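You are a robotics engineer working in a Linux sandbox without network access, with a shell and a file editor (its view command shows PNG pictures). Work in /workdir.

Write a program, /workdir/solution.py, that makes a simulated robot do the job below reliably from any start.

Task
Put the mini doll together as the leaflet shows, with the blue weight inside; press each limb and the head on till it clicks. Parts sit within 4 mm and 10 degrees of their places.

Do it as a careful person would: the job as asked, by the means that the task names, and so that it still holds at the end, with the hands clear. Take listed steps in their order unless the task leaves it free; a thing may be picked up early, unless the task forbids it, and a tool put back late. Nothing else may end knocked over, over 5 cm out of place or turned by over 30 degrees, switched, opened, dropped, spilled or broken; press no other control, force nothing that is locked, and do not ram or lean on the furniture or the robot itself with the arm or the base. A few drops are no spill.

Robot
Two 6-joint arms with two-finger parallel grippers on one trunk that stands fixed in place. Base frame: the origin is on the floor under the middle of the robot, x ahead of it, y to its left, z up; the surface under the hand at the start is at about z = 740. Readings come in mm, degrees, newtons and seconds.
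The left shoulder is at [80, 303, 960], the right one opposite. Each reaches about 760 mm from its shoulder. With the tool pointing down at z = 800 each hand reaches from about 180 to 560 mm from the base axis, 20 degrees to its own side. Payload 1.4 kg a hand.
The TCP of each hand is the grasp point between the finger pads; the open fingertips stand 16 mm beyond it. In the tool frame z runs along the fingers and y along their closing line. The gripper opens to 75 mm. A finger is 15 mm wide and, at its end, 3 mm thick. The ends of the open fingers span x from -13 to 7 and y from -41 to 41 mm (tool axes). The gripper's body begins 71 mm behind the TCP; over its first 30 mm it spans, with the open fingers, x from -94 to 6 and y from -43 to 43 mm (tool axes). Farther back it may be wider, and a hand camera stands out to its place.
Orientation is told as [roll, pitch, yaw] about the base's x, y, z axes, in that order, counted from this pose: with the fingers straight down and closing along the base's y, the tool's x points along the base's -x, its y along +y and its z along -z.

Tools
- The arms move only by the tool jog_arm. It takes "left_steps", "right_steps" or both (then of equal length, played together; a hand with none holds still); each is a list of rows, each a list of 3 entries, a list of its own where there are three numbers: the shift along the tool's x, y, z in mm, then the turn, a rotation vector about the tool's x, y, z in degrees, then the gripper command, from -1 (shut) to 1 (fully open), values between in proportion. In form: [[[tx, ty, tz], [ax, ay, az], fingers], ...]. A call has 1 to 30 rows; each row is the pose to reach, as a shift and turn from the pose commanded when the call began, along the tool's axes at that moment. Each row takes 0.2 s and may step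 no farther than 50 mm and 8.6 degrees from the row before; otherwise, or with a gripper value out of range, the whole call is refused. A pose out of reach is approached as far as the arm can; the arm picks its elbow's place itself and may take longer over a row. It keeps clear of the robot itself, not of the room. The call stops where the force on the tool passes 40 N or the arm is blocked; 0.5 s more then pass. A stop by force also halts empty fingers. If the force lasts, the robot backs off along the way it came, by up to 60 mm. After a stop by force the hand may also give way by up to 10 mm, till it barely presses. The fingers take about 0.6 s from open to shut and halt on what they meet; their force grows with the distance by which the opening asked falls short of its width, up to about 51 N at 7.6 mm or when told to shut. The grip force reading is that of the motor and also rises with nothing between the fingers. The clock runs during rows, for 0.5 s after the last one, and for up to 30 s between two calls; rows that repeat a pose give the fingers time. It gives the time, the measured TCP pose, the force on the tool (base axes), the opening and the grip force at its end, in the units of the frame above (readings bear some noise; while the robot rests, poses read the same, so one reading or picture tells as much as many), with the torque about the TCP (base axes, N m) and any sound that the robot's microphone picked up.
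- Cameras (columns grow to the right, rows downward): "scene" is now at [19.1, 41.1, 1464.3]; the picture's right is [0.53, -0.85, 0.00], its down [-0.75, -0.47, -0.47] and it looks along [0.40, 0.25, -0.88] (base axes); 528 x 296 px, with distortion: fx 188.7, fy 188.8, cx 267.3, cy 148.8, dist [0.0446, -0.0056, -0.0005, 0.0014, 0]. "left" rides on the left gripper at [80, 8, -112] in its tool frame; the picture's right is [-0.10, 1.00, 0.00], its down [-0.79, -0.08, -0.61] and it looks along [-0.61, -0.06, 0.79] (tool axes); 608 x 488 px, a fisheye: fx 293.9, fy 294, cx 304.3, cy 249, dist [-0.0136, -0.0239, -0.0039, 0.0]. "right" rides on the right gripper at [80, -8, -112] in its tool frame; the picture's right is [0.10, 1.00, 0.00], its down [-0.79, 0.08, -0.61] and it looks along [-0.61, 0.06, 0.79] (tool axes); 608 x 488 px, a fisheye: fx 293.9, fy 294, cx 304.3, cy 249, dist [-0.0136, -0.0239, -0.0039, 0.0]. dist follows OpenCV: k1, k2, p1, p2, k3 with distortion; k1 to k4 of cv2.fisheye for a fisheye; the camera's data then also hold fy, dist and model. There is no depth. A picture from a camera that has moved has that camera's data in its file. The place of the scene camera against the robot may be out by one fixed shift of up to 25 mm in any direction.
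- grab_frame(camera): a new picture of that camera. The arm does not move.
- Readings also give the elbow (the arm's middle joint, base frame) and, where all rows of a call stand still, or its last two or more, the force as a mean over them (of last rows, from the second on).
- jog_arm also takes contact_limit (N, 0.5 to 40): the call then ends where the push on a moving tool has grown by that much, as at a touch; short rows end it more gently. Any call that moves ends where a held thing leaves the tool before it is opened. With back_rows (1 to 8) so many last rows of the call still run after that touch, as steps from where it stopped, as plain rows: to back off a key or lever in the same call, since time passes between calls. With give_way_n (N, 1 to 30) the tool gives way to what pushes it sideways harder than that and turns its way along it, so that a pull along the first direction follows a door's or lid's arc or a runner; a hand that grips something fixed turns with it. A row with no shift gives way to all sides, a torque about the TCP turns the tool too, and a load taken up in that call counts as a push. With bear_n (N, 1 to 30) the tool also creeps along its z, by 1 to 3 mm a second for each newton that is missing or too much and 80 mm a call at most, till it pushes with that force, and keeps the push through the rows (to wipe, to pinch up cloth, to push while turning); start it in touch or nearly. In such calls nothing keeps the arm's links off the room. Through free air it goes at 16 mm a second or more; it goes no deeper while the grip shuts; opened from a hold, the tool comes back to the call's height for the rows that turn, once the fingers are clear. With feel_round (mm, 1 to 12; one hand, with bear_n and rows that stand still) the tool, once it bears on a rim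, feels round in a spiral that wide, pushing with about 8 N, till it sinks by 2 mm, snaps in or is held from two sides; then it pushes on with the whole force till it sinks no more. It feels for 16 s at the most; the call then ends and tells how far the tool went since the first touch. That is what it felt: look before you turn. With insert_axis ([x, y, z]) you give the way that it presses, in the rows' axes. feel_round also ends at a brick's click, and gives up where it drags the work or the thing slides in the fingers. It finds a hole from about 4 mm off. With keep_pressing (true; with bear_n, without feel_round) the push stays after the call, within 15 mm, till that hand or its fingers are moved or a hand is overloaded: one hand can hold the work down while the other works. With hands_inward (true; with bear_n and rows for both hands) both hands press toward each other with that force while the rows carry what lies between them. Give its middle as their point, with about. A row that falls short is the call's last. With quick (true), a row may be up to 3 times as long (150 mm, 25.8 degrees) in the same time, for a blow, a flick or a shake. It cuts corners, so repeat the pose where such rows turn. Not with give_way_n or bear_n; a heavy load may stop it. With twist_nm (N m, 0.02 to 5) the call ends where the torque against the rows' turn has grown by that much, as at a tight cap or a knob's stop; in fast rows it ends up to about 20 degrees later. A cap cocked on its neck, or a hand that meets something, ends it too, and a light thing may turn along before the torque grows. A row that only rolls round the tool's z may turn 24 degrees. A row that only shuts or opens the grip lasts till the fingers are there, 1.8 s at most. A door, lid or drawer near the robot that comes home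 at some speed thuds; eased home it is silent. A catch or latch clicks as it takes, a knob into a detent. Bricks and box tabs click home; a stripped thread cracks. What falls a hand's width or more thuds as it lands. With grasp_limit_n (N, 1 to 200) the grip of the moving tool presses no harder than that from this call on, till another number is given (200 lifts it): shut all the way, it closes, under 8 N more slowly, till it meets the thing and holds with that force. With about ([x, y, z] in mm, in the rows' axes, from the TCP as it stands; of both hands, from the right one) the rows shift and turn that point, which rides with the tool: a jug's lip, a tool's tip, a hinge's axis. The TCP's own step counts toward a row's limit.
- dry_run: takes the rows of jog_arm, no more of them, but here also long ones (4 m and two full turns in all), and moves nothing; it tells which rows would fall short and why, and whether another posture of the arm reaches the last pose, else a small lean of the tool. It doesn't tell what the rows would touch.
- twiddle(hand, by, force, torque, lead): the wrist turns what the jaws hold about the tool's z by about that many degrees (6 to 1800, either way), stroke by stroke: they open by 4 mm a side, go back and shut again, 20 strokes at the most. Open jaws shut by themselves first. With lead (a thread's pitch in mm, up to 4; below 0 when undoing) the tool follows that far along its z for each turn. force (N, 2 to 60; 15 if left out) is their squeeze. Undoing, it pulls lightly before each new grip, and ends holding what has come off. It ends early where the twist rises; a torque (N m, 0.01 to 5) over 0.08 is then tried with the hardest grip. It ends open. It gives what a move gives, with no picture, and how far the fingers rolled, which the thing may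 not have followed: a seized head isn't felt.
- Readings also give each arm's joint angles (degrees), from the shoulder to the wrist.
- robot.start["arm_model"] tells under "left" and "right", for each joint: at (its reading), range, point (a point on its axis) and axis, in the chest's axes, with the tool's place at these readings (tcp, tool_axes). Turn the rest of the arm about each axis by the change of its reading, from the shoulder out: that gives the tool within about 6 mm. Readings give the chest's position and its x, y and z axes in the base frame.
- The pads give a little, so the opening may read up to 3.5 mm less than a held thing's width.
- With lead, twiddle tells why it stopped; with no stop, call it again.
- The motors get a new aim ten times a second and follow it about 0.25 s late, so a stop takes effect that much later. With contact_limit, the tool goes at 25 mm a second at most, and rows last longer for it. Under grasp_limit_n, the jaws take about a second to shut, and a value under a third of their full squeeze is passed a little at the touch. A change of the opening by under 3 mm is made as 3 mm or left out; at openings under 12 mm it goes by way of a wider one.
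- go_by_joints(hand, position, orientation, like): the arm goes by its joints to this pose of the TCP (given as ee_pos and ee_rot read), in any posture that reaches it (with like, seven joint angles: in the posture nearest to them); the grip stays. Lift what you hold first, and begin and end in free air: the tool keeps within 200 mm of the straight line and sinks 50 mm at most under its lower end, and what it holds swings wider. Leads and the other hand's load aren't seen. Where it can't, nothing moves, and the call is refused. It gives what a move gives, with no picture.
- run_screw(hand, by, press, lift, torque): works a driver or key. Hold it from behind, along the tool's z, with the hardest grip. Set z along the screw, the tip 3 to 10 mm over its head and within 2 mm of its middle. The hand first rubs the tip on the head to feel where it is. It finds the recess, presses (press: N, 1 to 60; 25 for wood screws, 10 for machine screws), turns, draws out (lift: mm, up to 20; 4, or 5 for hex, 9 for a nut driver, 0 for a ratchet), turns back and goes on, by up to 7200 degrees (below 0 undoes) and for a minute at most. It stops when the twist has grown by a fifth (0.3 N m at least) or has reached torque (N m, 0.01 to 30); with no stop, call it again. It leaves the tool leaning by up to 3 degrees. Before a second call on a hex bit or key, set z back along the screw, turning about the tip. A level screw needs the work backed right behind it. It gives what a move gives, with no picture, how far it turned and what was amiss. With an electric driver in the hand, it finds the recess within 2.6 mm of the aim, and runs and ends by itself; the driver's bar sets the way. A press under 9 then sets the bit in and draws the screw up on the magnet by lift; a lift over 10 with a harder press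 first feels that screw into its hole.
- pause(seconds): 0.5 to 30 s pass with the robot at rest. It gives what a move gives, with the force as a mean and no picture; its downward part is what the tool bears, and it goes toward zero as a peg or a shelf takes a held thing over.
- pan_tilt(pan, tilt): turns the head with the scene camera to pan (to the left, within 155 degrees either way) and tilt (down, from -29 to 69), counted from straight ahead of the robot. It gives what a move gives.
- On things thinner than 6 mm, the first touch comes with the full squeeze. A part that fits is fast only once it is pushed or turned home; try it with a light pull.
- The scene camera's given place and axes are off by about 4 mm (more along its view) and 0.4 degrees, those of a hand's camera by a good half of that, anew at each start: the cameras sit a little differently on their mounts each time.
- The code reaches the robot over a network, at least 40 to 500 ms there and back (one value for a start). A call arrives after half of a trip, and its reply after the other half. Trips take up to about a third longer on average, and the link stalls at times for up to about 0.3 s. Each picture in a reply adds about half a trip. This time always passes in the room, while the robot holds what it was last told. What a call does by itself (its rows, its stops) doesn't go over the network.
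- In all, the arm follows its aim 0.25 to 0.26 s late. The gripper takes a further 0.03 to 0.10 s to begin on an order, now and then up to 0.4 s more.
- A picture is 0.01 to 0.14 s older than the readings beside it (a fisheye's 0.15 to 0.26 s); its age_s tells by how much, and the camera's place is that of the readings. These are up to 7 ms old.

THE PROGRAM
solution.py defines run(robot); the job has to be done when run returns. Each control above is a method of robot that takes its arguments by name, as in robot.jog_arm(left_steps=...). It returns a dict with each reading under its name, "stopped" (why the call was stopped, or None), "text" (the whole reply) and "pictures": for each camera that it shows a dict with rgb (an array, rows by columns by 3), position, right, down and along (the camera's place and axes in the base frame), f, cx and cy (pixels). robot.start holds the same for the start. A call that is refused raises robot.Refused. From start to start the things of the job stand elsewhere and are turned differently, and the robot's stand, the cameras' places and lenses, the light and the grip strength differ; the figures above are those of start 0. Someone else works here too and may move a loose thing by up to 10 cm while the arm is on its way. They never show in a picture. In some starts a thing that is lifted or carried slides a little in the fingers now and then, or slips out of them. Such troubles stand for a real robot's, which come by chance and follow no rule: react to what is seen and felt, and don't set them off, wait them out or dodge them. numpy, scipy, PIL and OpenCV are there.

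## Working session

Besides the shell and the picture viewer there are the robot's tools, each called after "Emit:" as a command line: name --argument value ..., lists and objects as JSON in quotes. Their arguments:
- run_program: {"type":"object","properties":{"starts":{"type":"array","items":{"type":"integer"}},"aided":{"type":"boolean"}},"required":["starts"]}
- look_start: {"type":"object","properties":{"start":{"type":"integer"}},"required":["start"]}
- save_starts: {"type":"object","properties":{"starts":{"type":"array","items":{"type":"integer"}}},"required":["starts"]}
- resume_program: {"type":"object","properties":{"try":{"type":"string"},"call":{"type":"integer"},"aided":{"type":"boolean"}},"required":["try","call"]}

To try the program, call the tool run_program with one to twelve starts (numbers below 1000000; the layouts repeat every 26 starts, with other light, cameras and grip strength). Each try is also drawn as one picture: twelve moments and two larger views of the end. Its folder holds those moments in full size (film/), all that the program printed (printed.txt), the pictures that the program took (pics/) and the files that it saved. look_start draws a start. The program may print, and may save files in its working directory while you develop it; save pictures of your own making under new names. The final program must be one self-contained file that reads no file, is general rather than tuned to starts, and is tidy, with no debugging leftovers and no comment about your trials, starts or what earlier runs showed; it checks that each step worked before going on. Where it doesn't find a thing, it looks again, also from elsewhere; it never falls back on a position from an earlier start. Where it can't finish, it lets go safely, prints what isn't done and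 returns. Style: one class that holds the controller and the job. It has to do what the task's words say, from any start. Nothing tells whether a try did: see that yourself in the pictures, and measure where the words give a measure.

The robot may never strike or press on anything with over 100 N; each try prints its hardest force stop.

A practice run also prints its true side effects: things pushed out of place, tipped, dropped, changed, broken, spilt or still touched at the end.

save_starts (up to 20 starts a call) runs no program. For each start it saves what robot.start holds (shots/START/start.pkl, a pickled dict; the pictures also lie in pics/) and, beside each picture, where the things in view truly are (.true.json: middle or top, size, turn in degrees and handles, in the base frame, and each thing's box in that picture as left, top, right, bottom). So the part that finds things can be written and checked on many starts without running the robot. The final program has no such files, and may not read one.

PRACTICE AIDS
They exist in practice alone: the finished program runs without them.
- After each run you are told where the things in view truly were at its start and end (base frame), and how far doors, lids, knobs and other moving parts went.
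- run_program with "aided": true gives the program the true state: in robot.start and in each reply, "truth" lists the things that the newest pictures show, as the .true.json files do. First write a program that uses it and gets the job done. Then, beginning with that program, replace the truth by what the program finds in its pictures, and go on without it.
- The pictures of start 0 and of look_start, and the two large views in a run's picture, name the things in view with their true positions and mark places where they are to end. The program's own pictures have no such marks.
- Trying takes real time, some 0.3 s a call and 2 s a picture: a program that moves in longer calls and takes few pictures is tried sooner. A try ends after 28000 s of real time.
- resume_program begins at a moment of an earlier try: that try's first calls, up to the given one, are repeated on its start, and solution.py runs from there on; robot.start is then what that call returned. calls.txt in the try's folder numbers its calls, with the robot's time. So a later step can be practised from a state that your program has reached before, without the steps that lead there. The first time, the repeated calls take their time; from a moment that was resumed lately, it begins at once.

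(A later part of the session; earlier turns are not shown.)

```bash
cd /workdir; cat src/c_*.py src/d_*.py
```

```text
# -------------------------------------------------------------------- vision

FOCAL = 294.0      # misfits are counted in pixels of a hand camera
GRID = 56          # a patch is compared with a part on so many cells squared
CELLS = np.stack(np.divmod(np.arange(GRID * GRID), GRID), 1)


def soft(x):
    return 1 / (1 + np.exp(-np.clip(x, -30, 30)))


def table_colour(rgb):
    """Median colour of the green table top, or None where too little of it shows."""
    small = cv2.blur(rgb, (5, 5))[::3, ::3].astype(float)
    green = (small[..., 1] > 1.05 * small[..., [0, 2]].max(2)) & (small[..., 1] > 50)
    if green.sum() < 500:
        return None
    return np.median(small[green] / small[green][:, 1:2], 0) * np.median(small[green][:, 1])


def camera_pose(picture):
    z = unit(picture["along"])
    x = unit(np.cross(picture["down"], z))
    pose = shift(picture["position"])
    pose[:3, :3] = np.c_[x, np.cross(z, x), z]
    return pose


def make_view(picture, table):
    """Lens data and, for each colour of the parts, how much each pixel looks like it."""
    view = Record(focal=np.array([picture["f"], picture["fy"]]), centre=np.array([picture["cx"], picture["cy"]]),
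                  lens=[*picture["dist"][3::-1], 1], rgb=picture["rgb"])
    image = (picture["rgb"] * (np.array([0.84, 1, 0.84]) * table[1] / table)).astype(np.float32)
    r, g, b = cv2.split(image)
    view.tone = cv2.merge([0.12 * (r + g + b), r - g, 0.5 * (g - b)])
    r, g, b = cv2.split(cv2.GaussianBlur(image, (0, 0), 0.7))
    red, blue = np.log((r + 4) / (g + 4)), np.log((b + 4) / (g + 4))
    light = (r + g + b) / np.float32(2.68 * table[1])
    skin = np.maximum(soft((red - 0.27) / 0.04) * soft((-blue - 0.14) / 0.05),
                      soft((red - 0.4 * blue - 0.19) / 0.04) * soft((1 - light) / 0.1) * soft((-blue - 0.05) / 0.05))
    grey = soft((0.2 - red) / 0.04) * soft((red + 0.095) / 0.02) * soft((blue + 0.28) / 0.05)
    view.like = {
        SKIN: skin, HAIR: skin,
        WHITE: grey * soft((light - 0.45) / 0.08) * soft((0.12 - blue) / 0.04),
        BLUE: soft((blue - 0.5 * red - 0.07) / 0.025) * soft((blue + 0.03) / 0.025),
        TEAL: soft((0.6 * blue - red - 0.2) / 0.03) * soft((0.08 - blue) / 0.03),
        HOLE: np.clip(0.3 - 0.9 * np.log(light + 0.02), 0, 3) * soft((red - 0.1) / 0.05)}
    view.green = (soft((-red - 0.06) / 0.025) * soft((-blue - 0.04) / 0.03) * soft((red + 0.36) / 0.03)
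                  * soft((light - 0.13) / 0.03))
    view.ground = np.maximum(view.green, soft((red - 0.05) / 0.015) * soft((blue - 0.01) / 0.02))
    shade = np.log(image[..., 0] + 10)
    view.rough = np.minimum(np.abs(shade - cv2.medianBlur(shade, 3)), 0.08)
    view.dark = grey * soft((0.62 - light) / 0.06)
    view.black = grey * soft((0.42 - light) / 0.05)
    return view


def project(view, p):
    """Pixels of points in the camera frame."""
    r = norm(p[..., :2])[..., None] + 1e-9
    t = np.arctan2(r, p[..., 2:])
    return view.centre + view.focal * p[..., :2] / r * np.where(t < 1.45, t * np.polyval(view.lens, t * t), 9)


def rays_of(view, uv):
    """Unit rays in the camera frame through these pixels."""
    xy = (uv - view.centre) / view.focal
    t = r = norm(xy)[..., None] + 1e-9
    for _ in range(6):
        t = r / np.polyval(view.lens, t * t)
    return np.concatenate([xy / r * np.sin(t), np.cos(t)], -1)


def in_picture(view, uv, border=1):
    inside = ((uv > border) & (uv < np.array(view.green.shape[::-1]) - 1 - border)).all(-1)
    return inside & (norm(uv - view.centre) < 301 - border)


def sample(image, uv):
    if uv.ndim == 2:
        return sample(image, uv[:, None])[:, 0]
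    uv = uv.astype(np.float32)
    return cv2.remap(image, uv[..., 0], uv[..., 1], cv2.INTER_LINEAR)


def cast_on_model(model, pose, rays):
    """Distance and colour of what the camera's rays first hit of a part."""
    eye, rays = inverse(pose)[:3, 3], rays @ pose[:3, :3]
    distance, colour = np.full(len(rays), np.inf), np.zeros(len(rays), np.uint8)
    middle = rays @ (model.middle - eye)
    near = np.flatnonzero(norm(model.middle - eye) ** 2 - middle ** 2 < model.radius ** 2)
    if len(near):
        t = middle[near, None] + np.arange(-model.radius, model.radius, 1.2)
        index = ((eye - model.corner + t[..., None] * rays[near, None]) / VOXEL).astype(int)
        index = np.clip(index, 0, np.array(model.voxels.shape) - 1)
        hits = model.voxels[index[..., 0], index[..., 1], index[..., 2]] * (t > 0)
        first = np.arange(len(near)), (hits > 0).argmax(1)
        colour[near] = hits[first]
        distance[near] = np.where(hits[first] > 0, t[first], np.inf)
    return distance, colour


def cast_on_hulls(hulls, rays):
    """Distance at which the camera's rays first enter one of these convex bodies."""
    distance = np.full(len(rays), np.inf)
    for planes in hulls:
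        slope = rays @ planes[:, :3].T + 1e-12
        t = -planes[:, 3] / slope
        enter, leave = np.where(slope < 0, t, -np.inf).max(1), np.where(slope > 0, t, np.inf).min(1)
        distance = np.where((enter < leave) & (enter > 0), np.minimum(distance, enter), distance)
    return distance


def doubled(point, outward, length, colour):
    """Which outline points have another edge just outside them, closer than the voxels can tell."""
    sight, depth = unit(point), norm(point)[:, None]
    out, along = (depth * way @ sight.T for way in (outward, np.cross(outward, sight)))
    return ((out > 0.15) & (out < 1.6) & (np.abs(along) < 0.6 * length) & (outward @ outward.T > 0.8)
            & (colour[:, None] == colour)).any(1)


def outline(view, model, pose, around):
    """The points of a part's outline and markings that should show at this pose."""
    sight = model.point - inverse(pose)[:3, 3]
    facing1, facing2 = (sight * model.normal1).sum(1), (sight * model.normal2).sum(1)
    marking = (model.colour1 != model.colour2) & (facing1 < 0) & (facing2 < 0)
    k = np.flatnonzero(((facing1 * facing2 < 0) | marking) & (model.length > 0.15))
    facing1, facing2, marking, sight = facing1[k], facing2[k], marking[k], unit(sight[k])
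    colour1, colour2, across = model.colour1[k], model.colour2[k], model.across[k]

    tangent = unit(np.cross(across, model.normal1[k] + model.normal2[k]))
    sideways = np.cross(tangent, sight)
    sideways *= np.sign((sideways * across).sum(1) * np.where((colour1 == WHITE) | (colour2 == HOLE), -1, 1))[:, None]
    outward = np.abs(facing2)[:, None] * model.normal1[k] + np.abs(facing1)[:, None] * model.normal2[k]
    outward = unit(np.where(marking[:, None], sideways, outward))
    hole = (colour1 == HOLE) | (colour2 == HOLE)
    colour = np.where(marking, np.where(hole, HOLE, SKIN), np.where(facing1 < 0, colour1, colour2))
    length = model.length[k] * np.abs((tangent * np.cross(outward, sight)).sum(1))

    point, outward = apply(pose, model.point[k]), outward @ pose[:3, :3].T
    depth, rays = norm(point), unit(point + 1.3 * outward)
    distance, behind = np.full(len(k), np.inf), np.zeros(len(k), int)
    for other, place in [(model, pose)] + around.parts + [(m, pose @ p) for m, p in around.riders]:
        d, c = cast_on_model(other, place, rays)
        behind, distance = np.where(d < distance, c, behind), np.minimum(distance, d)
    alike = (behind == colour) | (np.isin(behind, (SKIN, HAIR, HOLE)) & np.isin(colour, (SKIN, HAIR)))
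    swap = (colour == WHITE) & (behind == SKIN)
    colour, behind = np.where(swap, SKIN, colour), np.where(swap, WHITE, behind)
    outward[swap] *= -1
    frontal = -np.maximum(facing1, facing2) / depth > 0.25
    shows = np.where(marking, (distance > depth - 5) & ((behind == WHITE) | hole) & frontal,
                     (distance > depth - 1.5) & ~alike)
    shows &= (cast_on_hulls(around.hulls, rays) > depth) & in_picture(view, project(view, point), 6)
    shows[shows] = ~doubled(point[shows], outward[shows], length[shows], colour[shows])
    shows &= colour != DULL
    by_hand = cast_on_hulls([planes - [0, 0, 0, 5] for planes in around.hulls], rays[shows]) < depth[shows] + 8
    return Record(local=model.point[k][shows], point=point[shows], outward=outward[shows], colour=colour[shows],
                  behind=behind[shows], length=np.minimum(length * FOCAL / depth, 4)[shows], by_hand=by_hand)


def find_edges(view, line, reach):
    """Seeks the edge within so many pixels of each outline point; notes its plane and how sure it is."""
    sight = unit(line.point)
    steps = np.arange(-reach - 5, reach + 5.01, 0.5)
    uv = project(view, sight[:, None] + steps[:, None] * line.outward[:, None] / FOCAL)
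    like = np.zeros(uv.shape[:2], np.float32)
    for colour in np.unique(line.colour):
        like[line.colour == colour] = sample(view.like[colour], uv[line.colour == colour])
    tone, inside = sample(view.tone, uv), in_picture(view, uv)
    rows, j = np.arange(len(sight)), np.arange(8, len(steps) - 8)

    def mean(values, first, last):
        return sum(values[:, j + t] for t in range(first, last + 1)) / (last - first + 1)

    change = mean(tone, -4, -2) - mean(tone, 2, 4)
    within = mean(like, -6, -3)
    score = np.maximum(np.clip(within - mean(like, 3, 6), 0, 1) * norm(change) / (norm(change) + 10),
                       np.clip(within, 0, 1) * 0.5 * soft((norm(change) - 9) / 2)) * inside[:, j - 8] * inside[:, j + 8]
    best = (score * np.exp(-0.5 * (steps[j] / (reach + 1)) ** 2)).argmax(1)
    slope = np.einsum("ijk,ik->ij", tone[:, :-2] - tone[:, 2:], unit(change[rows, best]))
    window = j[best, None] + np.arange(-3, 4)
    window = window[rows, slope[rows[:, None], window - 1].argmax(1), None] + np.arange(-3, 4)
    slope = slope[rows[:, None], window - 1]
    slope = np.clip(slope - 0.4 * slope.max(1, keepdims=True), 0, None) + 1e-9
    line.offset = (slope * steps[window]).sum(1) / slope.sum(1)
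    line.plane = line.outward - line.offset[:, None] / FOCAL * sight
    finger = np.where((line.behind == WHITE)[:, None], sample(view.black, uv), sample(view.dark, uv))
    line.clear = 1 - line.by_hand * mean(finger, 3, 8)[rows, best]
    line.sure = np.clip((score[rows, best] * line.clear - 0.15) / 0.3, 0, 1)


def fit_part(view, model, expected, spread, around, start=None, reaches=(8, 5, 3, 2, 2)):
    """Pose in the camera frame at which a part's outline lies on the picture's edges.

    Twists are taken about the part's middle. Besides the pose, the result holds what
    the picture alone says there (information, gradient) and the share that matches.
    """
    pose = expected if start is None else start
    prior = np.linalg.inv(spread)
    anchor = apply(expected, model.middle)
    for reach in reaches:
        line = outline(view, model, pose, around)
        if len(line.point) < 8:
            return Record(pose=pose, match=0.0, shown=0.0, matched=0.0, oddness=0.0)
        find_edges(view, line, reach)
        scale = max(0.4, reach / 4)
        for power in (1, 1.5, 1.5, None):
            point, middle = apply(pose, line.local), apply(pose, model.middle)
            slope = FOCAL / norm(point)[:, None] * line.plane
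            misfit = (slope * point).sum(1)
            slope = np.c_[slope, np.cross(point - middle, slope) * RAD]
            weight = line.sure * line.length / (1 + (misfit / scale) ** 2) ** (power or 1.5)
            weight /= 6 * scale ** 2 * (1 + (150 / norm(point)) ** 2)
            information, gradient = slope.T @ (slope * weight[:, None]), slope.T @ (weight * misfit)
            away = twist_about(anchor, pose @ inverse(expected))
            if power:
                pose = about(middle, -np.linalg.solve(information + prior, gradient + prior @ away)) @ pose
    shown = (line.length * np.maximum(line.clear, 0.3)).sum()
    matched = (line.sure * line.length * np.exp(-misfit ** 2 / (2 + (120 / norm(point)) ** 2))).sum()
    return Record(pose=pose, information=information, gradient=gradient, shown=shown, matched=matched,
                  match=matched / (shown + 1e-9), oddness=away @ prior @ away)


def patches(view, colour, taken):
    """The free patches of a colour that the table mostly surrounds, each sampled on a grid about its centre."""
    labels = ndimage.label((view.like[colour] > 0.5) & ~taken)[0]
    whites = ndimage.label(ndimage.binary_opening((view.like[WHITE] > 0.5) & ~taken, np.ones((3, 3))))[0]
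    for k in np.flatnonzero(np.bincount(labels.ravel())[1:] > (200 if colour == SKIN else 50)) + 1:
        own = labels == k
        away, size = cv2.distanceTransform((~own).astype(np.uint8), cv2.DIST_L2, 3), np.sqrt(own.sum())
        if view.ground[(away > 2) & (away < 6)].mean() < 0.4:
            continue
        white = np.isin(whites, np.setdiff1d(whites[away < 0.3 * size], whites[away > 0.8 * size]))
        own |= np.isin(labels, np.setdiff1d(labels[ndimage.binary_dilation(white, iterations=2)],
                                            labels[away > 0.8 * size]))
        own = ndimage.binary_fill_holes(own | white) & ~white
        if own.sum() < 40:
            continue
        patch = Record(cell=size / 16, centre=np.argwhere(own).mean(0)[::-1])
        uv = patch.centre + patch.cell * (CELLS + 0.5 - GRID / 2)
        own, white, patch.rough = (sample(cv2.GaussianBlur(x.astype(np.float32), (0, 0), 0.5 * patch.cell), uv)
                                   for x in (own, white, view.rough))
        cover = np.minimum(3, 1 / (own + white + 1e-6))
        patch.own, patch.white, patch.inner = own * cover, white * cover, own > 0.98
        yield patch


def likeness(view, model, poses, patch):
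    """How well the part at these poses looks like the patch, and how far in pixels it is off centre."""
    points = apply(poses, model.cloud)
    index = np.clip((project(view, points) - patch.centre) / patch.cell + GRID / 2, 0, GRID - 1).astype(int)
    facing = (points * (model.cloud_normal @ np.swapaxes(poses[:, :3, :3], 1, 2))).sum(2) < 0
    index = (index[..., 0] * GRID + index[..., 1]) * facing
    order, rows = np.argsort(-norm(points), 1), np.arange(len(poses))[:, None]
    drawn = np.zeros((len(poses), GRID * GRID), np.uint8)
    drawn[rows, index[rows, order]] = model.cloud_colour[order]
    drawn[:, 0] = 0
    white = drawn == WHITE
    own = (drawn > 0) & ~white
    both = (drawn > 0) @ (patch.own + patch.white) + own @ patch.own + white @ patch.white
    score = both / ((drawn > 0).sum(1) + patch.own.sum() + patch.white.sum())
    if patch.inner.sum() > 20:
        rough, hair = patch.rough[patch.inner], drawn[:, patch.inner] == HAIR
        score += 0.04 * unit(hair - hair.mean(1, keepdims=True)) @ unit(rough - rough.mean())
    return score, patch.cell * (patch.own @ CELLS / patch.own.sum() - own @ CELLS / (own.sum(1)[:, None] + 1e-9))


def guess_poses(view, camera, model, ways, patch):
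    """Poses in the camera frame at which a part that lies on the table in these ways covers the patch."""
    middles, uv = apply(ways, model.middle), np.tile(patch.centre, (len(ways), 1))
    for _ in range(2):
        rays = rays_of(view, uv) @ camera[:3, :3].T
        reach = (TABLE + middles[:, 2:] - camera[2, 3]) / np.minimum(rays[:, 2:], -0.1)
        poses = inverse(camera) @ shift(camera[:3, 3] + reach * rays - middles) @ ways
        score, miss = likeness(view, model, poses, patch)
        uv = uv + miss
    return poses, score


def identify(view, camera, model, ways, patch, around, tries):
    """The best fit of a part to the patch, if it lies in one of these ways."""
    poses, scores = guess_poses(view, camera, model, ways, patch)
    unusual = 0.04 * (ways[:, 2, :3] @ model.up < 0.9)
    best = Record(merit=0.0)
    for _ in range(tries):
        k = (scores - unusual).argmax()
        if scores[k] < 0.72:
            break
        middle, up = apply(poses[k], model.middle), camera[2, :3]
        spread = np.diag([3.0] * 3 + [4.0] * 3) ** 2
        spread[:3, :3] += 0.06 ** 2 * np.outer(middle, middle)
        spread[3:, 3:] += 10 ** 2 * np.outer(up, up)
        fit = fit_part(view, model, poses[k], spread, around, reaches=(6, 4, 3, 2))
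        fit.likeness = likeness(view, model, fit.pose[None], patch)[0][0]
        fit.merit = fit.likeness + 0.4 * (fit.match - 1) - 0.004 * fit.oddness - unusual[k]
        best = fit if fit.merit > best.merit else best
        scores[(poses[:, :3, :3] * poses[k, :3, :3]).sum((1, 2)) > 2.7] = 0
    return best


# ------------------------------------------------------ room, grasps and jobs

MAP_CORNER, MAP_CELL = np.array([-100.0, -900.0]), 10.0
MAP = np.dstack([np.moveaxis(np.indices((120, 180)), 0, 2) * MAP_CELL + MAP_CORNER, np.full((120, 180), TABLE)])
TALL = TABLE + 275      # whatever stands on the table and is no part is taken to reach so high


def map_room(shots, balls):
    """From pictures with their cameras' poses: distances to the edge of the bare table and to tall things."""
    votes = np.zeros((2,) + MAP.shape[:2])
    for camera, view in shots:
        points, things = apply(inverse(camera), MAP), moved_balls(inverse(camera), balls)
        uv = project(view, points)
        hidden = (norm(things[:, :3]) ** 2 - (unit(points) @ things[:, :3].T) ** 2 < (things[:, 3] + 10) ** 2).any(-1)
        hidden |= (box_gap(camera[:3, 3] + (MAP - camera[:3, 3]) * (1 - 110 / (camera[2, 3] - TABLE)), STAND) < 20)
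        weight = in_picture(view, uv, 4) * ~hidden * (1 - sample(view.dark, uv)) * (400 / norm(points)) ** 3
        votes += weight * (np.array([sample(view.ground, uv), sample(view.green, uv)]) - 0.5)
    under = (norm(MAP[..., None, :2] - balls[:, :2]) < balls[:, 3] + 25).any(-1)
    flat, bare = (ndimage.binary_closing((v > 0.02) | under, iterations=2) for v in votes)
    flat = ndimage.binary_opening(flat, iterations=2)
    top = np.zeros(flat.shape, np.uint8)
    if flat.any():
        cv2.fillConvexPoly(top, cv2.convexHull(np.argwhere(flat)[:, ::-1].astype(np.int32)), 1)
    tall = ndimage.binary_opening((top > 0) & ~flat & (votes[0] < 0), iterations=4)
    tall = ndimage.binary_dilation(tall, iterations=8, mask=~flat)
    tall[-1, -1] = True
    return Record(edge=ndimage.distance_transform_edt(bare) * MAP_CELL - 5, flat=flat,
                  tall=ndimage.distance_transform_edt(~tall) * MAP_CELL - 5)


def on_map(field, points):
    index = np.moveaxis((points[..., :2] - MAP_CORNER) / MAP_CELL, -1, 0)
    return ndimage.map_coordinates(field, index.reshape(2, -1), order=1, mode="nearest").reshape(index.shape[1:])


def box_gap(points, box):
    return norm(np.maximum(np.maximum(box[0] - points, points - box[1]), 0))


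def ball_gaps(balls, others, from_above=False):
    """Least gap between each set of balls and each of the others; from above, also on the way down."""
    balls, others = balls.astype(np.float32), others.astype(np.float32)
    x, y, z = (balls[..., k, None] - others[:, k] for k in range(3))
    z = np.maximum(z, 0) if from_above else z
    return (np.sqrt(x * x + y * y + z * z) - balls[..., 3:]).min(-2) - others[:, 3]


def arm_gaps(balls, others, from_above=False):
    """Least gap between the balls of two hands with their arms, which the robot keeps farther apart."""
    balls, others = (b + (0, 0, 0, 20) * (b[..., 3:] > 40) for b in (balls, others))
    return ball_gaps(balls, others, from_above).min(-1)


TILTS = np.r_[-32:41:8, 44:65:4, 72]
# For each kind: the opening, the point of the tool that takes it, how near the fingertips may come to
# the table, and lines through it that can be pinched (point, direction, whether it can be pressed on so).
HOLDS = {
    "torso": (OPEN, (-2, 0, 0), 3, [((0, 0, z), (0, 0, 1), True) for z in (44, 52, 60)]),
    "head": (OPEN, (0, 0, 6), 3, [((1, 0, 38), (0, 0, 1), True)]),
    "weight": (48, (1, 0, 9), 3, [((0, 0, 73), (0, 0, 1), True), ((0, 0, 42), (0, 0, 1), False)]),
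    "soother": (32, (2, 0, 10), 4.5, [((0, 0, 10), (0, 0, 1), True)]),
    "leg": (50, (1, 0, 9), 3, [((44, 0, -2.4), (1, 0, 0), True), ((51, 0, -3.2), (1, 0, 0), True),
                               ((18, 0, 0), (1, 0, 0), False), ((63, 0, -4.5), (1, 0, 0), False)]),
    **{name + " arm": (42, (1, 0, 9), 3, [((x, 0, 0), (1, 0, 0), True) for x in (12, 15)] + [
        ((x, -y * s, 0.8), (0.2, -0.98 * s, 0), False) for x, y in ((33, 20), (36, 36))]) for name, s in SIDE.items()}}
SETTLES = {"torso": 15, "head": 15, "weight": 6, "soother": 50, "leg": 45, "left arm": 84, "right arm": 84}


def grasps_of(kind, model, lying):
    """Tool poses, in its own frame, that take a part which lies so on the table; their costs; which are firm.

    For the sake of reach there are also makeshift grasps, askew or with the very tips.
    """
    opening, pinch, floor, lines = HOLDS[kind]
    tools, cost, firm = [], [], []
    for point, direction, is_firm in lines:
        direction = lying[:3, :3] @ direction
        if abs(direction[2]) < 0.7 and kind != "head":
            headings, skews = azimuth(direction) + np.array([0, 180]), (0, -15, 15)
        elif kind in ROUND + ("head",):
            headings, skews = azimuth(lying[:3, 0]) + np.arange(0, 360, 15), (0,)
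        else:
            headings, skews = azimuth(lying[:3, 1 if kind == "torso" else 2]) + np.array([0, 180]), (0, -12, 12, 90)
        for skew in skews:
            for tips in (0, 3.5):
                makeshift = (abs(skew) > 12) + (tips > 0)
                tilts = np.repeat(TILTS[TILTS > (30 if tips else -90)], len(headings))
                tools.append(tool_pose(apply(lying, point) + 0.5 * tips * UP, tilts, np.resize(headings + skew, len(tilts)))
                             @ shift(-np.array(pinch) - tips * UP))
                cost.append(0.3 * ((tilts - 24) / 40) ** 2 + 0.4 * makeshift + 0.15 * (not is_firm))
                firm.append(np.full(len(tilts), is_firm and not makeshift))
    tools, balls = np.concatenate(tools), hand_balls(opening)
    heights = apply(tools, balls[:, :3])[..., 2] - balls[:, 3] - TABLE
    lift = np.maximum(floor - heights[:, :FINGERS].min(1), 0)
    tools = inverse(lying) @ raised(tools, lift)
    free = (heights[:, FINGERS:].min(1) + lift > 4.5) & (ball_gaps(moved_balls(tools, balls), model.balls).min(1) > 1.5)
    return Record(tools=tools[free], cost=np.concatenate(cost)[free], firm=np.concatenate(firm)[free])


def landings_of(kind, hull, grasps, lying):
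    """For each grasp: the best pose of the tool for setting the part down, in the frame of the settled part, and its cost.

    Where the usual way is out of the hand's reach, the part is tipped so that it settles by itself,
    or else left in a way from which it can be taken anew.
    """
    rest, balls = REST[kind], hand_balls(HOLDS[kind][0])
    ways = np.concatenate([np.broadcast_to(np.array([rest, lying])[:, None], (2,) + grasps.shape),
                           tool_pose((0, 0, 0), np.arange(-56, 73, 4), 0)[:, None] @ inverse(grasps)])
    turned = ways @ inverse(rest)
    ways = turn(2, -np.arctan2(turned[..., 1, 0] - turned[..., 0, 1], turned[..., 0, 0] + turned[..., 1, 1]) / RAD) @ ways
    ways[..., :2, 3] = (apply(rest, hull.mean(0)) - ways[..., :3, :3] @ hull.mean(0))[..., :2]
    ways[..., 2, 3] = -(ways[..., 2, :3] @ hull[::3].T).min(-1)
    ways[0] = rest
    tipped = np.arccos(np.clip(turned[..., 2, 2], -1, 1)) / RAD
    cost = np.where(tipped < SETTLES[kind], 0.3 + tipped / 25, 7 + tipped / 90)
    cost[(ways[..., 2, 0] > 0.997) & (kind == "leg")] = 3
    cost[0], cost[1] = 0, np.minimum(cost[1], 6)
    tools = ways @ grasps
    heights = tools[..., 2, :3] @ balls[:, :3].T + tools[..., 2, 3:] - balls[:, 3]
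    cost[(heights[..., :FINGERS].min(-1) < 1) | (heights[..., FINGERS:].min(-1) < 4) | (tools[..., 2, 2] > -0.25)] = np.inf
    cost += 2 * np.clip(np.abs(tools[..., 2, 1]) - 0.2, 0, 1)
    return inverse(rest) @ tools[cost.argmin(0), np.arange(len(grasps))], cost.min(0)


def tilt_of(tools):
    """How far the fingers lean from straight down; above 0 where the camera is underneath."""
    return np.arctan2(-tools[..., 2, 0], -tools[..., 2, 2]) / RAD


SPINS = turn(2, np.arange(0, 360, 15))
NECK = 95.3
RUN_UP = 24
MOUTH = shift(35.6, 0, 17.6) @ turn(1, 90)
ON_NECK = shift(0, 0, 87.4)


def lane_of(job, tools):
    """Tool poses at the seat and at the start of the way in, as far as that isn't just above."""
    return shift(np.outer(np.unique([0, max(job.entry + RUN_UP - 70 * job.out[2], 0)]), job.out))[:, None] @ tools


def list_jobs():
    """The leaflet's steps. Seats are in the torso's frame, and out is the way by which a part leaves its seat.

    Samples are typical tool poses and holds those of the hand that steadies the torso; tilts are the
    least and the best for the hand that brings the part.
    """
    def above(z):
        return tool_pose((0, 0, z), np.array([[8], [32]]), np.arange(0, 360, 60)).reshape(-1, 4, 4)

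    def limb(kind, seat, side, rank, point, tilts):
        holds = tool_pose(np.array([(0, 0, z) for z in (44, 52, 60)])[:, None, None], np.array([[56], [62]]),
                          side * np.array([79, 85, 90, 96])).reshape(-1, 4, 4) @ shift(2, 0, -5)
        return Record(kind=kind, rank=rank, seats=seat[None], out=seat[:3, 0], entry=7.1, tilts=tilts, holds=holds,
                      samples=seat @ tool_pose(point, np.array([44, 48]), 180))

    jobs = [Record(kind="weight", rank=0, seats=raised(SPINS, 24), out=UP, entry=NECK - 24, tilts=(-20, 16), holds=None,
                   samples=above(125))]
    jobs += [limb("leg", HIP[s], s, 1, (53, 0, 5.5), (42, 56)) for s in (1, -1)]
    jobs += [limb(name + " arm", SHOULDER[s], s, 2, (20, 0, 7), (42, 50)) for name, s in SIDE.items()]
    jobs += [Record(kind="head", rank=3, seats=ON_NECK[None], out=UP, entry=7.9, tilts=(-20, 16), holds=None,
                    samples=above(135)),
             Record(kind="soother", rank=4, seats=ON_NECK @ MOUTH @ SPINS, out=np.array([1.0, 0, 0]), entry=0,
                    tilts=(-90, 60), holds=None, samples=tool_pose((52, 0, 114), 66, np.array([160, 180, 200])))]
    return jobs
```

```bash
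cd /workdir; cat src/k_*.py
```

```text
# ------------------------------------------------------------------- the job

KINDS = ("torso", "head", "weight", "leg", "leg", "left arm", "right arm", "soother")
STATES = 36 + 6 * len(KINDS)
SLACK = np.array([1.3] * 3 + [0.35] * 3)       # what joint offsets leave unexplained of a hand's pose
PLAY = np.array([0.3] * 3 + [0.9] * 3)         # of the joints, as their load changes
HOVER = 85                  # height from which a hand comes down on its work
RELEASE = 11                # the weight is let go so far above its seat
FIRM = 200                  # no limit to the grip
MOVE_COST = {"leg": 2.5, "torso": 1.5}      # against 1 for moving any other part
SURVEY = [(210, 510, 10, 55), (340, 300, 8, 0), (340, 90, 14, -25), (450, 60, 28, -20), (460, 300, 20, 0)]
SCATTER = np.array([0.08, 0.15, 0.25, 0.25, 0.12, 0.1])    # of a joint's rest after a small move
JOINT_SETS = [np.flatnonzero(k >> np.arange(6) & 1) for k in range(1, 64)]


class Setback(Exception):
    """A step did not go as planned and has to be planned anew."""


class DollMaker:
    """Keeps one Kalman estimate of the arms' errors and the parts' poses, and works by it."""

    def __init__(self, robot):
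        self.robot = robot
        self.models = build_models()
        self.covariance = np.zeros((STATES, STATES))
        self.parts = [Record(kind=kind, model=self.models[kind], slot=slice(36 + 6 * i, 42 + 6 * i), pose=None,
                             parent=None, fit=None, last_seen=None, told_from=np.inf, firm=True, moves=0, index=i) for i, kind in enumerate(KINDS)]
        self.torso, self.head, self.weight = self.parts[:3]
        self.soother = self.parts[-1]
        self.hands = [Record(name=name, slot=slice(18 * i, 18 * i + 18), q=None, offsets=np.zeros(6),
                             slack=np.eye(4), asked=OPEN, bias=np.zeros(6), band=DEAD_BAND.copy(),
                             table=None, adrift=True, parked=False, wide=OPEN, way_out=None, index=i) for i, name in enumerate(SIDE)]
        self.jobs, self.done, self.shots, self.site, self.depth, self.clicked = list_jobs(), [], [], None, 0, False
        self.random, self.setbacks, self.shaken = np.random.default_rng(0), 0, False
        self.room = map_room([], np.zeros((0, 4)))
        self.note(robot.start)
        for hand in self.hands:
            hand.command = forward(hand.name, hand.q)
            hand.mount = inverse(hand.command) @ camera_pose(robot.start["pictures"][hand.name])
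            self.covariance[hand.slot, hand.slot] = np.diag(
                np.r_[0.9, 0.5, 0.5, 4, 2.8, 2.8, SLACK, [1.6] * 3, [0.25] * 3] ** 2)

    def other(self, hand):
        return self.hands[1 - hand.index]

    def held(self, hand):
        return next((part for part in self.parts if part.parent is hand), None)

    # -------------------------------------------------------------- estimate

    def note(self, reply):
        """Takes in the readings of a reply; the farther an arm went, the less is known of its slack."""
        for hand in self.hands:
            if hand.name + "_ee_pos" not in reply:
                continue
            roll, pitch, yaw = reply[hand.name + "_ee_rot"]
            q = backward(hand.name, shift(reply[hand.name + "_ee_pos"])
                         @ turn(2, yaw) @ turn(1, pitch) @ turn(0, roll) @ DOWN)
            if hand.q is not None:
                kept = np.exp(-norm(q - hand.q) / 120)
                k = np.arange(6, 12) + hand.slot.start
                hand.slack = pose_of(kept * twist_of(hand.slack))
                self.covariance[k] *= kept
                self.covariance[:, k] *= kept
                self.covariance[k, k] += (1 - kept ** 2) * SLACK ** 2
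            hand.q = q
            hand.opening = reply[hand.name + "_grip_width"]
            hand.force = np.array(reply[hand.name + "_contact_force"])
        self.clicked |= "snap" in reply.get("text", "") or "click" in reply.get("text", "")
        return reply

    def locate(self, thing, camera=False):
        """Pose of a hand, its camera or a part, and how it moves with the estimate."""
        if thing is None:
            return np.eye(4), np.zeros((6, STATES))
        if hasattr(thing, "kind"):
            pose, moves = self.locate(thing.parent)
            pose = pose @ thing.pose
            moves[:, thing.slot] += adjoint(pose)
            return pose, moves
        tool, moves = self.where(thing), np.zeros((6, STATES))
        pose = tool @ thing.mount if camera else tool
        moves[:, thing.slot] = np.hstack([self.axes(thing), adjoint(tool), adjoint(pose) * camera])
        moves[:3, thing.slot.start + 3] += LEVER
        return pose, moves

    def true_joints(self, hand, q):
        """The angles that the joints truly have at these readings."""
        return q + hand.offsets + joint_drift(hand.name, q + hand.offsets, LEVER * hand.offsets[3])

    def axes(self, hand):
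        """Twist about the base's origin of a degree of each reading, as columns."""
        joints = self.true_joints(hand, hand.q + 0.1 * np.eye(7, 6, -1))
        return joint_twists(hand.name, joints[0]) @ (joints[1:] - joints[0]).T / 0.1

    def tool_at(self, hand, q):
        return forward(hand.name, self.true_joints(hand, q)) @ hand.slack

    def joints_for(self, hand, tool):
        """The readings at which the tool truly has this pose; out of reach, the elbow's is 0."""
        shape, tool = tool.shape[:-2], tool.reshape(-1, 4, 4) @ inverse(hand.slack)
        q = backward(hand.name, shift(-LEVER * hand.offsets[3]) @ tool) - hand.offsets
        near = np.flatnonzero(joint_margin(q) > -20)
        wanted = backward(hand.name, tool[near])
        for share in (1, 0.7, 0.8, 0.8):
            miss = wanted - self.true_joints(hand, q[near])
            q[near] += share * miss
        q[near[(norm(miss) > 1.5) | (wanted[:, 2] < 22)], 2] = 0
        return q.reshape(shape + (6,))

    def where(self, thing):
        if thing is None:
            return np.eye(4)
        if hasattr(thing, "kind"):
            return self.where(thing.parent) @ thing.pose
        return self.tool_at(thing, thing.q)

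    def update(self, moves, information, gradient):
        """Kalman step for a measure that depends on the estimate by moves; gives the measure's change."""
        cross = self.covariance @ moves.T
        gain = cross @ np.linalg.inv(np.eye(len(moves)) + information @ moves @ cross)
        step = -gain @ gradient
        self.covariance -= gain @ information @ cross.T
        self.covariance = (self.covariance + self.covariance.T) / 2
        for hand in self.hands:
            offsets, slack, mount = step[hand.slot].reshape(3, 6)
            hand.offsets = hand.offsets + offsets
            hand.slack, hand.mount = hand.slack @ pose_of(slack), hand.mount @ pose_of(mount)
        for part in self.known():
            part.pose = part.pose @ pose_of(step[part.slot])
        return moves @ step

    def root(self, part):
        """The part on which this one sits, if any, that sits on no other."""
        return self.root(part.parent) if part.parent in self.parts else part

    def family(self, part):
        """The part and all that sits on it."""
        return [part] + [rider for p in self.parts if p.parent is part for rider in self.family(p)]

    def within(self, part, base):
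        return np.eye(4) if part is base else self.within(part.parent, base) @ part.pose

    def known(self):
        return [part for part in self.parts if self.root(part).pose is not None]

    def whole_model(self, part):
        """The part's model with the looks and the bulk of all that sits on it."""
        members = [(p.model, self.within(p, part)) for p in self.family(part) if p is part or p is not self.weight]
        whole = Record(**vars(part.model))
        whole.cloud = np.vstack([apply(pose, m.cloud) for m, pose in members])
        whole.cloud_normal = np.vstack([m.cloud_normal @ pose[:3, :3].T for m, pose in members])
        whole.cloud_colour = np.concatenate([m.cloud_colour for m, _ in members])
        whole.hull = np.vstack([apply(pose, m.hull) for m, pose in members])
        whole.balls = np.vstack([moved_balls(pose, m.balls) for m, pose in members])
        return whole

    def forget(self, part):
        part.last_seen, part.parent, part.pose = self.where(part), None, None

    def loosen(self, part, mm, degrees):
        """The part may have moved by about so much (numbers, or triples in its own axes).

        Between the fingers it moves mostly along the pads and round their closing line.
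        """
        lever, spread = adjoint(shift(part.model.middle)), np.r_[np.broadcast_to(mm, 3), np.broadcast_to(degrees, 3)]
        if part.parent in self.hands:
            lever, spread = adjoint(inverse(part.pose) @ shift(HOLDS[part.kind][1])), spread * (1, 0.5, 1, 0.5, 1, 0.5)
        self.covariance[part.slot, part.slot] += lever @ np.diag(spread ** 2.0) @ lever.T

    def assume(self, part, parent, pose, mm, degrees):
        """Starts the estimate of a part anew."""
        part.parent, part.pose = parent, pose
        self.covariance[part.slot] = self.covariance[:, part.slot] = 0
        self.loosen(part, mm, degrees)

    def hand_over(self, part, parent):
        """From now on the part rides with this hand or part, or with none."""
        (pose, moves), (base, base_moves) = self.locate(part), self.locate(parent)
        change = np.eye(STATES)
        change[part.slot] = adjoint(inverse(pose)) @ (moves - base_moves)
        self.covariance = change @ self.covariance @ change.T
        part.parent, part.pose = parent, inverse(base) @ pose

    def put_on_table(self, part):
        """Tells the estimate that the part rests on the table: in its usual way, or else on its lowest point."""
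        for _ in range(2):
            pose, moves = self.locate(part)
            foot = pose @ inverse(REST[part.kind])
            spread = np.array([0.4, *[3.0 if part.kind[-3:] in ("leg", "arm") else 0.4] * 2])
            if foot[2, 2] < np.cos(22 * RAD):
                hull = apply(pose, self.whole_model(part).hull)
                foot, spread = shift(hull[hull[:, 2].argmin()]), np.array([1, np.inf, np.inf])
            misfit = np.array([foot[2, 3] - TABLE, -foot[1, 2] / RAD, foot[0, 2] / RAD])
            information = np.diag(1 / spread ** 2)
            self.update((adjoint(shift(-foot[:3, 3])) @ moves)[2:5], information, information @ misfit)

    def put_in_fingers(self, hand, part):
        """Tells the estimate that the shut fingers have drawn the part into their middle and along their pads."""
        _, pinch, _, lines = HOLDS[part.kind]
        (tool, tool_moves), (pose, moves) = self.locate(hand), self.locate(part)
        point, direction, _ = min(lines, key=lambda line: norm(apply(pose, line[0]) - apply(tool, pinch)))
        point, direction, across = apply(pose, point), pose[:3, :3] @ direction, tool[:3, 1]
        self.loosen(part, 1 + 3 * np.abs(across @ pose[:3, :3]), 4)
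        slope = np.array([[*across, 0, 0, 0], [0, 0, 0, *np.cross(direction, across)]])
        misfit = np.array([across @ (point - tool[:3, 3]), across @ direction / RAD])
        information = np.diag(1 / (np.array([0.5, 1]) + np.array([0.02, 0.06]) * hand.opening) ** 2)
        self.update(slope @ adjoint(shift(-point)) @ (moves - tool_moves), information, information @ misfit)

    # --------------------------------------------------------------- looking

    def snapshot(self, hand):
        picture = self.note(self.robot.grab_frame(camera=hand.name))["pictures"][hand.name]
        colour = table_colour(picture["rgb"])
        if colour is not None:
            hand.table = colour if hand.table is None else 0.6 * hand.table + 0.4 * colour
        view = make_view(picture, hand.table if hand.table is not None else np.array([100, 120, 100.0]))
        view.hand = hand
        return view

    def camera(self, hand):
        return self.where(hand) @ hand.mount

    def surroundings(self, view, part):
        """The other parts and the hands in the frame of this view's camera, and what rides with the part."""
        to_camera = inverse(self.camera(view.hand))
        family = self.family(part)
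        return Record(parts=[(p.model, to_camera @ self.where(p)) for p in self.known() if p not in family],
                      riders=[(p.model, self.within(p, part)) for p in family[1:]],
                      hulls=[planes @ inverse(to_camera @ self.where(hand)) for hand in self.hands
                             for planes in hand_hulls(hand.opening)])

    def expectation(self, view, part):
        """Pose of the part in the camera frame; how its twist about its middle moves with the estimate, and spreads."""
        (camera, camera_moves), (pose, moves) = self.locate(view.hand, camera=True), self.locate(part)
        pose = inverse(camera) @ pose
        middle = apply(pose, part.model.middle)
        moves = adjoint(inverse(camera @ shift(middle))) @ (moves - camera_moves)
        spread = moves @ self.covariance @ moves.T + np.diag([0.3] * 3 + [0.5] * 3) ** 2
        turning = np.trace(spread[3:, 3:]) * (0.6 * part.model.radius * RAD) ** 2
        return Record(pose=pose, middle=middle, moves=moves, spread=spread,
                      wobble=np.sqrt(np.trace(spread[:3, :3]) + turning))

    def match(self, view, part, expected, needed):
        """Best fit of the part around where it is expected; several starts where that is unsure."""
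        reach = np.clip(1.5 * expected.wobble * FOCAL / norm(expected.middle), 5, 30)
        reaches = [r for r in (30, 20, 13, 8, 5, 3, 2, 2) if r <= reach]
        around = self.surroundings(view, part)
        random = np.random.default_rng(0)
        best = None
        for k in range(int(reach / 5 + needed * (2 + min(expected.wobble, 25)))):
            start = about(expected.middle, random.multivariate_normal(np.zeros(6), expected.spread) * (k > 0))
            fit = fit_part(view, part.model, expected.pose, expected.spread, around, start @ expected.pose,
                           reaches[-6:] if k % 2 else reaches)
            fit.merit = fit.match * min(1, fit.shown / 40) - 0.004 * fit.oddness
            if best is None or fit.merit > best.merit:
                best = fit
            if best.match > 0.85 - 0.01 * k and best.shown > 50 and best.oddness < 20:
                break
        best.good = (best.match > max(0.55 - best.matched / 2000, 0.42) and best.oddness < 45
                     and best.matched > min(25, part.model.radius))
        return best

    def absorb(self, view, part, fit):
        """Updates the estimate with a fit, allowing for what is wrong in models and lenses."""
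        expected = self.expectation(view, part)
        middle = apply(fit.pose, part.model.middle)
        doubt = np.diag([0.1] * 3 + [0.3] * 3) ** 2
        doubt[:3, :3] += 0.004 ** 2 * np.outer(middle, middle)
        damping = np.linalg.inv(np.eye(6) + fit.information @ doubt)
        information, away = damping @ fit.information, twist_about(middle, expected.pose @ inverse(fit.pose))
        away += self.update(expected.moves, information, damping @ fit.gradient + information @ away)
        part.pose = inverse(self.where(part.parent)) @ self.camera(view.hand) @ about(middle, away) @ fit.pose

    def bare(self, view, part, expected):
        """Whether the picture shows the table where the part should be."""
        points = apply(expected.pose, part.model.cloud[:200])
        uv = project(view, points)
        shows = in_picture(view, uv) & (cast_on_hulls(self.surroundings(view, part).hulls, unit(points)) > norm(points))
        return expected.wobble < 8 and (shows * sample(view.ground, uv)).mean() > 0.6

    def track(self, view, wanted, wobble):
        """Refines the known parts in the picture, nearest first; forgets a loose one that has left its place."""
        eye = self.camera(view.hand)[:3, 3]
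        for part in sorted(self.known(), key=lambda p: norm(self.where(p)[:3, 3] - eye) / p.model.radius):
            expected, needed = self.expectation(view, part), part in wanted
            shows = norm(expected.middle) < 520 and in_picture(view, project(view, expected.middle), 10)
            if part.fit is None and (needed or shows) and (part.parent or expected.wobble < wobble):
                part.fit = self.match(view, part, expected, needed)
                if part.fit.good:
                    self.absorb(view, part, part.fit)
                elif part.parent is None and self.bare(view, part, expected):
                    self.forget(part)

    def recognise(self, view, patch, colour, any_way):
        """Kind and fit of the part that a patch shows best."""
        camera, best = self.camera(view.hand), Record(merit=0.0)
        for kind in {part.kind for part in self.parts if part.parent is None and part.model.colour == colour}:
            part = min((p for p in self.parts if p.kind == kind and p.parent is None), key=lambda p: p.pose is not None)
            fallen = part.pose is None and (any_way or part.last_seen is not None)
            around, model = self.surroundings(view, part), self.whole_model(part)
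            around.parts = []
            ways = ways_to_lie(kind, model, fallen)
            fit = identify(view, camera, model, ways, patch, around, 4 if fallen or any_way or part.index < 2 else 1)
            fit.kind, fit.good = kind, True
            best = fit if fit.merit > best.merit else best
        return best

    def discover(self, view, any_way):
        """Tells what the patches are that no well-known part explains."""
        sought = []
        for part in self.parts:
            if part.parent is None and part.pose is None:
                sought.append(part)
            elif part.parent is None:
                expected = self.expectation(view, part)
                doubtful = not part.fit.good if part.fit else expected.wobble >= 12
                if part in (self.torso, self.head) and part.fit and part.told_from > 250:
                    doubtful |= norm(expected.middle) < 1.1 * part.told_from
                if doubtful and in_picture(view, project(view, expected.middle), 10):
                    sought.append(part)
        if not sought:
            return
        taken = np.zeros(view.ground.shape, np.uint8)
        for part in self.known():
            if self.root(part) not in sought:
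                points = apply(self.expectation(view, part).pose, part.model.cloud[:1200])
                for uv, depth in zip(project(view, points).astype(int).tolist(), norm(points)):
                    cv2.circle(taken, uv, int(1.5 + 500 / depth), 1, -1)
        fits = [self.recognise(view, patch, colour, any_way) for colour in {part.model.colour for part in sought}
                for patch in patches(view, colour, taken > 0)]
        for fit in sorted([fit for fit in fits if fit.merit > 0.76], key=lambda f: (f.kind == "leg", -f.merit)):
            choices = [(self.misfit(view, part, fit), part.index) for part in sought if part.kind == fit.kind]
            if choices and min(choices)[0] < np.inf:
                part = self.parts[min(choices)[1]]
                sought.remove(part)
                self.accept(view, part, fit, anew=min(choices)[0] >= 30)

    def misfit(self, view, part, fit):
        """How ill a newly seen thing fits the part: under 30 it is the part at its place."""
        last = part.last_seen if part.pose is None else self.where(part)
        if part.kind in ROUND and last is not None:
            fit.pose = fit.pose @ turn(2, azimuth((inverse(self.camera(view.hand) @ fit.pose) @ last)[:3, 0]))
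        if part.pose is None:
            return 1000.0
        expected = self.expectation(view, part)
        away = twist_about(expected.middle, fit.pose @ inverse(expected.pose))
        spread = expected.spread + np.diag([2.0] * 3 + [5.0] * 3) ** 2
        spread[:3, :3] += 0.04 ** 2 * np.outer(expected.middle, expected.middle)
        odd = away @ np.linalg.solve(spread, away)
        if odd < 30:
            return odd
        if norm(away[:3]) > 140 or (part.fit and part.fit.good and part.fit.match > fit.match):
            return np.inf
        return 30 + norm(away[:3]) * (1 + 30 * (part.kind == "leg"))

    def accept(self, view, part, fit, anew):
        """Takes a recognised thing into the estimate."""
        if anew:
            self.assume(part, None, self.camera(view.hand) @ fit.pose, 60, 5 if part.kind in ROUND else 25)
        if anew or not (part.fit and part.fit.good):
            self.absorb(view, part, fit)
        if anew:
            self.put_on_table(part)
            self.shaken |= part is self.torso
        distance = norm(apply(fit.pose, part.model.middle))
        part.fit, part.told_from = fit, distance if anew else min(distance, part.told_from)

    def look(self, hand, *wanted, any_way=False):
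        """Takes a picture and takes in every part in it; tells whether the wanted parts were seen."""
        view = hand.view = self.snapshot(hand)
        for part in self.parts:
            part.fit = None
        self.track(view, wanted, 12)
        self.discover(view, any_way)
        self.track(view, wanted, np.inf)
        return all(part.fit and part.fit.good for part in wanted)

    # ---------------------------------------------------------------- moving

    def play(self, plans, **options):
        """Commands rows of joint angles, given as (hand, rows); False where the robot stopped by itself."""
        count = max(len(rows) for _, rows in plans)
        paths = [np.clip(np.vstack([backward(hand.name, hand.command), rows] + [rows[-1:]] * (count - len(rows))),
                         JOINT_LOW + 0.5, JOINT_HIGH - 0.5) for hand, rows in plans]
        while True:
            poses = [forward(hand.name, path) for (hand, _), path in zip(plans, paths)]
            steps = np.array([[twist_of(m) for m in inverse(p[:-1]) @ p[1:]] for p in poses])
            long = np.flatnonzero(((norm(steps[..., :3]) > 46) | (norm(steps[..., 3:]) > 8)).any(0))
            if not len(long):
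                break
            paths = [np.insert(path, long + 1, (path[long] + path[long + 1]) / 2, 0) for path in paths]
        for first in range(1, len(paths[0]), 30):
            steps = {}
            for (hand, _), path in zip(plans, poses):
                twists = [twist_of(m) for m in inverse(hand.command) @ path[first:first + 30]]
                steps[hand.name + "_steps"] = [[t[:3].tolist(), t[3:].tolist(), float(2 * hand.asked / OPEN - 1)]
                                               for t in twists]
                hand.command = path[first:first + 30][-1]
            reply = self.note(self.robot.jog_arm(**steps, **options))
            if reply["stopped"] or "out of reach" in reply["text"]:
                for hand, _ in plans:
                    hand.command, hand.adrift = forward(hand.name, hand.q), True
                return False
        return True

    def rest(self):
        """Waits till arms and fingers have stopped creeping."""
        for _ in range(8):
            before = np.array([[*hand.q, hand.opening / 5] for hand in self.hands])
            self.note(self.robot.pause(seconds=0.5))
            if np.abs(before - [[*hand.q, hand.opening / 5] for hand in self.hands]).max() < 0.1:
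                return

    def follow(self, hand, path, learn=True, extra=0.0):
        """Moves along a path of readings, leading each joint by its friction; in free air, learns the lag."""
        moving = np.diff(np.vstack([hand.q, path]), axis=0)
        way = np.where(np.abs(moving) > 0.01, np.sign(moving), 0)
        band = hand.band + [0, 0.5 * abs(np.sin(path[-1, 1] * RAD)), 0, 0, 0, 0]
        rows = path + hand.bias + way * (band + extra)
        done = self.play([(hand, np.vstack([rows, rows[-1:], rows[-1:]]))])
        if done and learn and (np.abs(path[-1] - hand.q) > DEAD_BAND).any():
            self.rest()
        if done and learn and hand.adrift:
            hand.command = forward(hand.name, backward(hand.name, hand.command) + 0.7 * (hand.q - path[-1]))
        elif done and learn:
            short = np.clip(path[-1] - hand.q, -0.5, 0.5) * np.abs(way[-1])
            hand.bias = np.clip(hand.bias + 0.15 * short, -0.6, 0.6)
            hand.band = np.clip(hand.band + 0.08 * way[-1] * short, 0.1, 1.0)
        return done

    def slide(self, hand, *goals, step=12.0, learn=True):
        """Moves the tool in straight lines through these poses, as far as the joints allow."""
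        poses = [self.where(hand)]
        for goal in goals:
            way = twist_of(inverse(poses[-1]) @ goal)
            poses += list(between(poses[-1], goal, int(max(norm(way[:3]), 3 * norm(way[3:])) / step) + 1))
        path = self.joints_for(hand, np.array(poses[1:]))
        count = np.cumprod(joint_margin(path) > min(joint_margin(hand.q), 0) - 2).sum()
        return count > 0 and self.follow(hand, path[:count], learn) and count == len(path)

    def settle(self, hand, goal, within, point=(0, 0, 0), loose=None, tries=14):
        """Nudges the tool till this point of it is within so much of the goal, less strictly along loose."""
        weights = np.diag([1, 1, 1, 0.35, 0.35, 0.35])
        if loose is not None:
            weights[:3, :3] -= 0.6 * np.outer(loose, loose)
        extra, last = np.zeros(6), np.zeros(6)
        for _ in range(tries):
            tool = self.where(hand)
            centre = apply(tool, point)
            miss = weights @ twist_about(centre, goal @ inverse(tool))
            if norm(miss) < within:
                return True
            moves = weights @ adjoint(shift(-centre)) @ self.axes(hand)
            scatter = (norm(moves.T) * SCATTER) ** 2
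            best = np.inf
            for used in JOINT_SETS:
                trial = np.zeros(6)
                trial[used] = np.linalg.lstsq(moves[:, used], miss, rcond=1e-3)[0]
                cost = norm(miss - moves @ trial) ** 2 + 0.25 * scatter[used].sum()
                if cost < best:
                    best, step = cost, trial
            before, extra = hand.q, extra * (step * last > 0)
            if not self.follow(hand, before + step * np.array([[0.3], [0.7], [1]]), False, extra - 0.1):
                break
            last = step
            extra = np.clip(extra + np.sign(step) * (before + step - hand.q), -0.2, 0.6)
        return False

    def anchor(self, hand, q):
        """Goes to these readings by joints, which also makes the commanded pose known exactly."""
        tool = forward(hand.name, q)
        r = tool @ DOWN
        angles = np.array([np.arctan2(r[2, 1], r[2, 2]), -np.arcsin(r[2, 0]), np.arctan2(r[1, 0], r[0, 0])]) / RAD
        try:
            self.note(self.robot.go_by_joints(hand=hand.name, position=tool[:3, 3].tolist(),
                                              orientation=angles.tolist(), like=np.insert(q, 2, 0).tolist()))
        except self.robot.Refused:
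            return
        hand.command, hand.bias, hand.adrift = tool, np.zeros(6), False

    def set_grip(self, hand, opening, squeeze=FIRM):
        hand.asked, hand.wide = opening, opening or hand.asked or hand.wide
        done = self.play([(hand, np.array([backward(hand.name, hand.command)] * 4))], grasp_limit_n=squeeze)
        if squeeze < FIRM:
            self.rest()
        return done

    def strain(self, hand, force, point):
        """By how much the command has to lead the joints for the soft arm to put this force on a point."""
        moves = adjoint(shift(-point)) @ self.axes(hand)
        return moves[:3].T @ force / RAD / 1000 / STIFFNESS

    def slacken(self, hand, share):
        """A change of load shifts the play in the joints, which the readings don't show."""
        k = slice(hand.slot.start + 6, hand.slot.start + 12)
        play = adjoint(inverse(self.where(hand))) @ self.axes(hand) * PLAY
        self.covariance[k, k] += share ** 2 * (play @ play.T + np.diag(0.5 * SLACK) ** 2)
```

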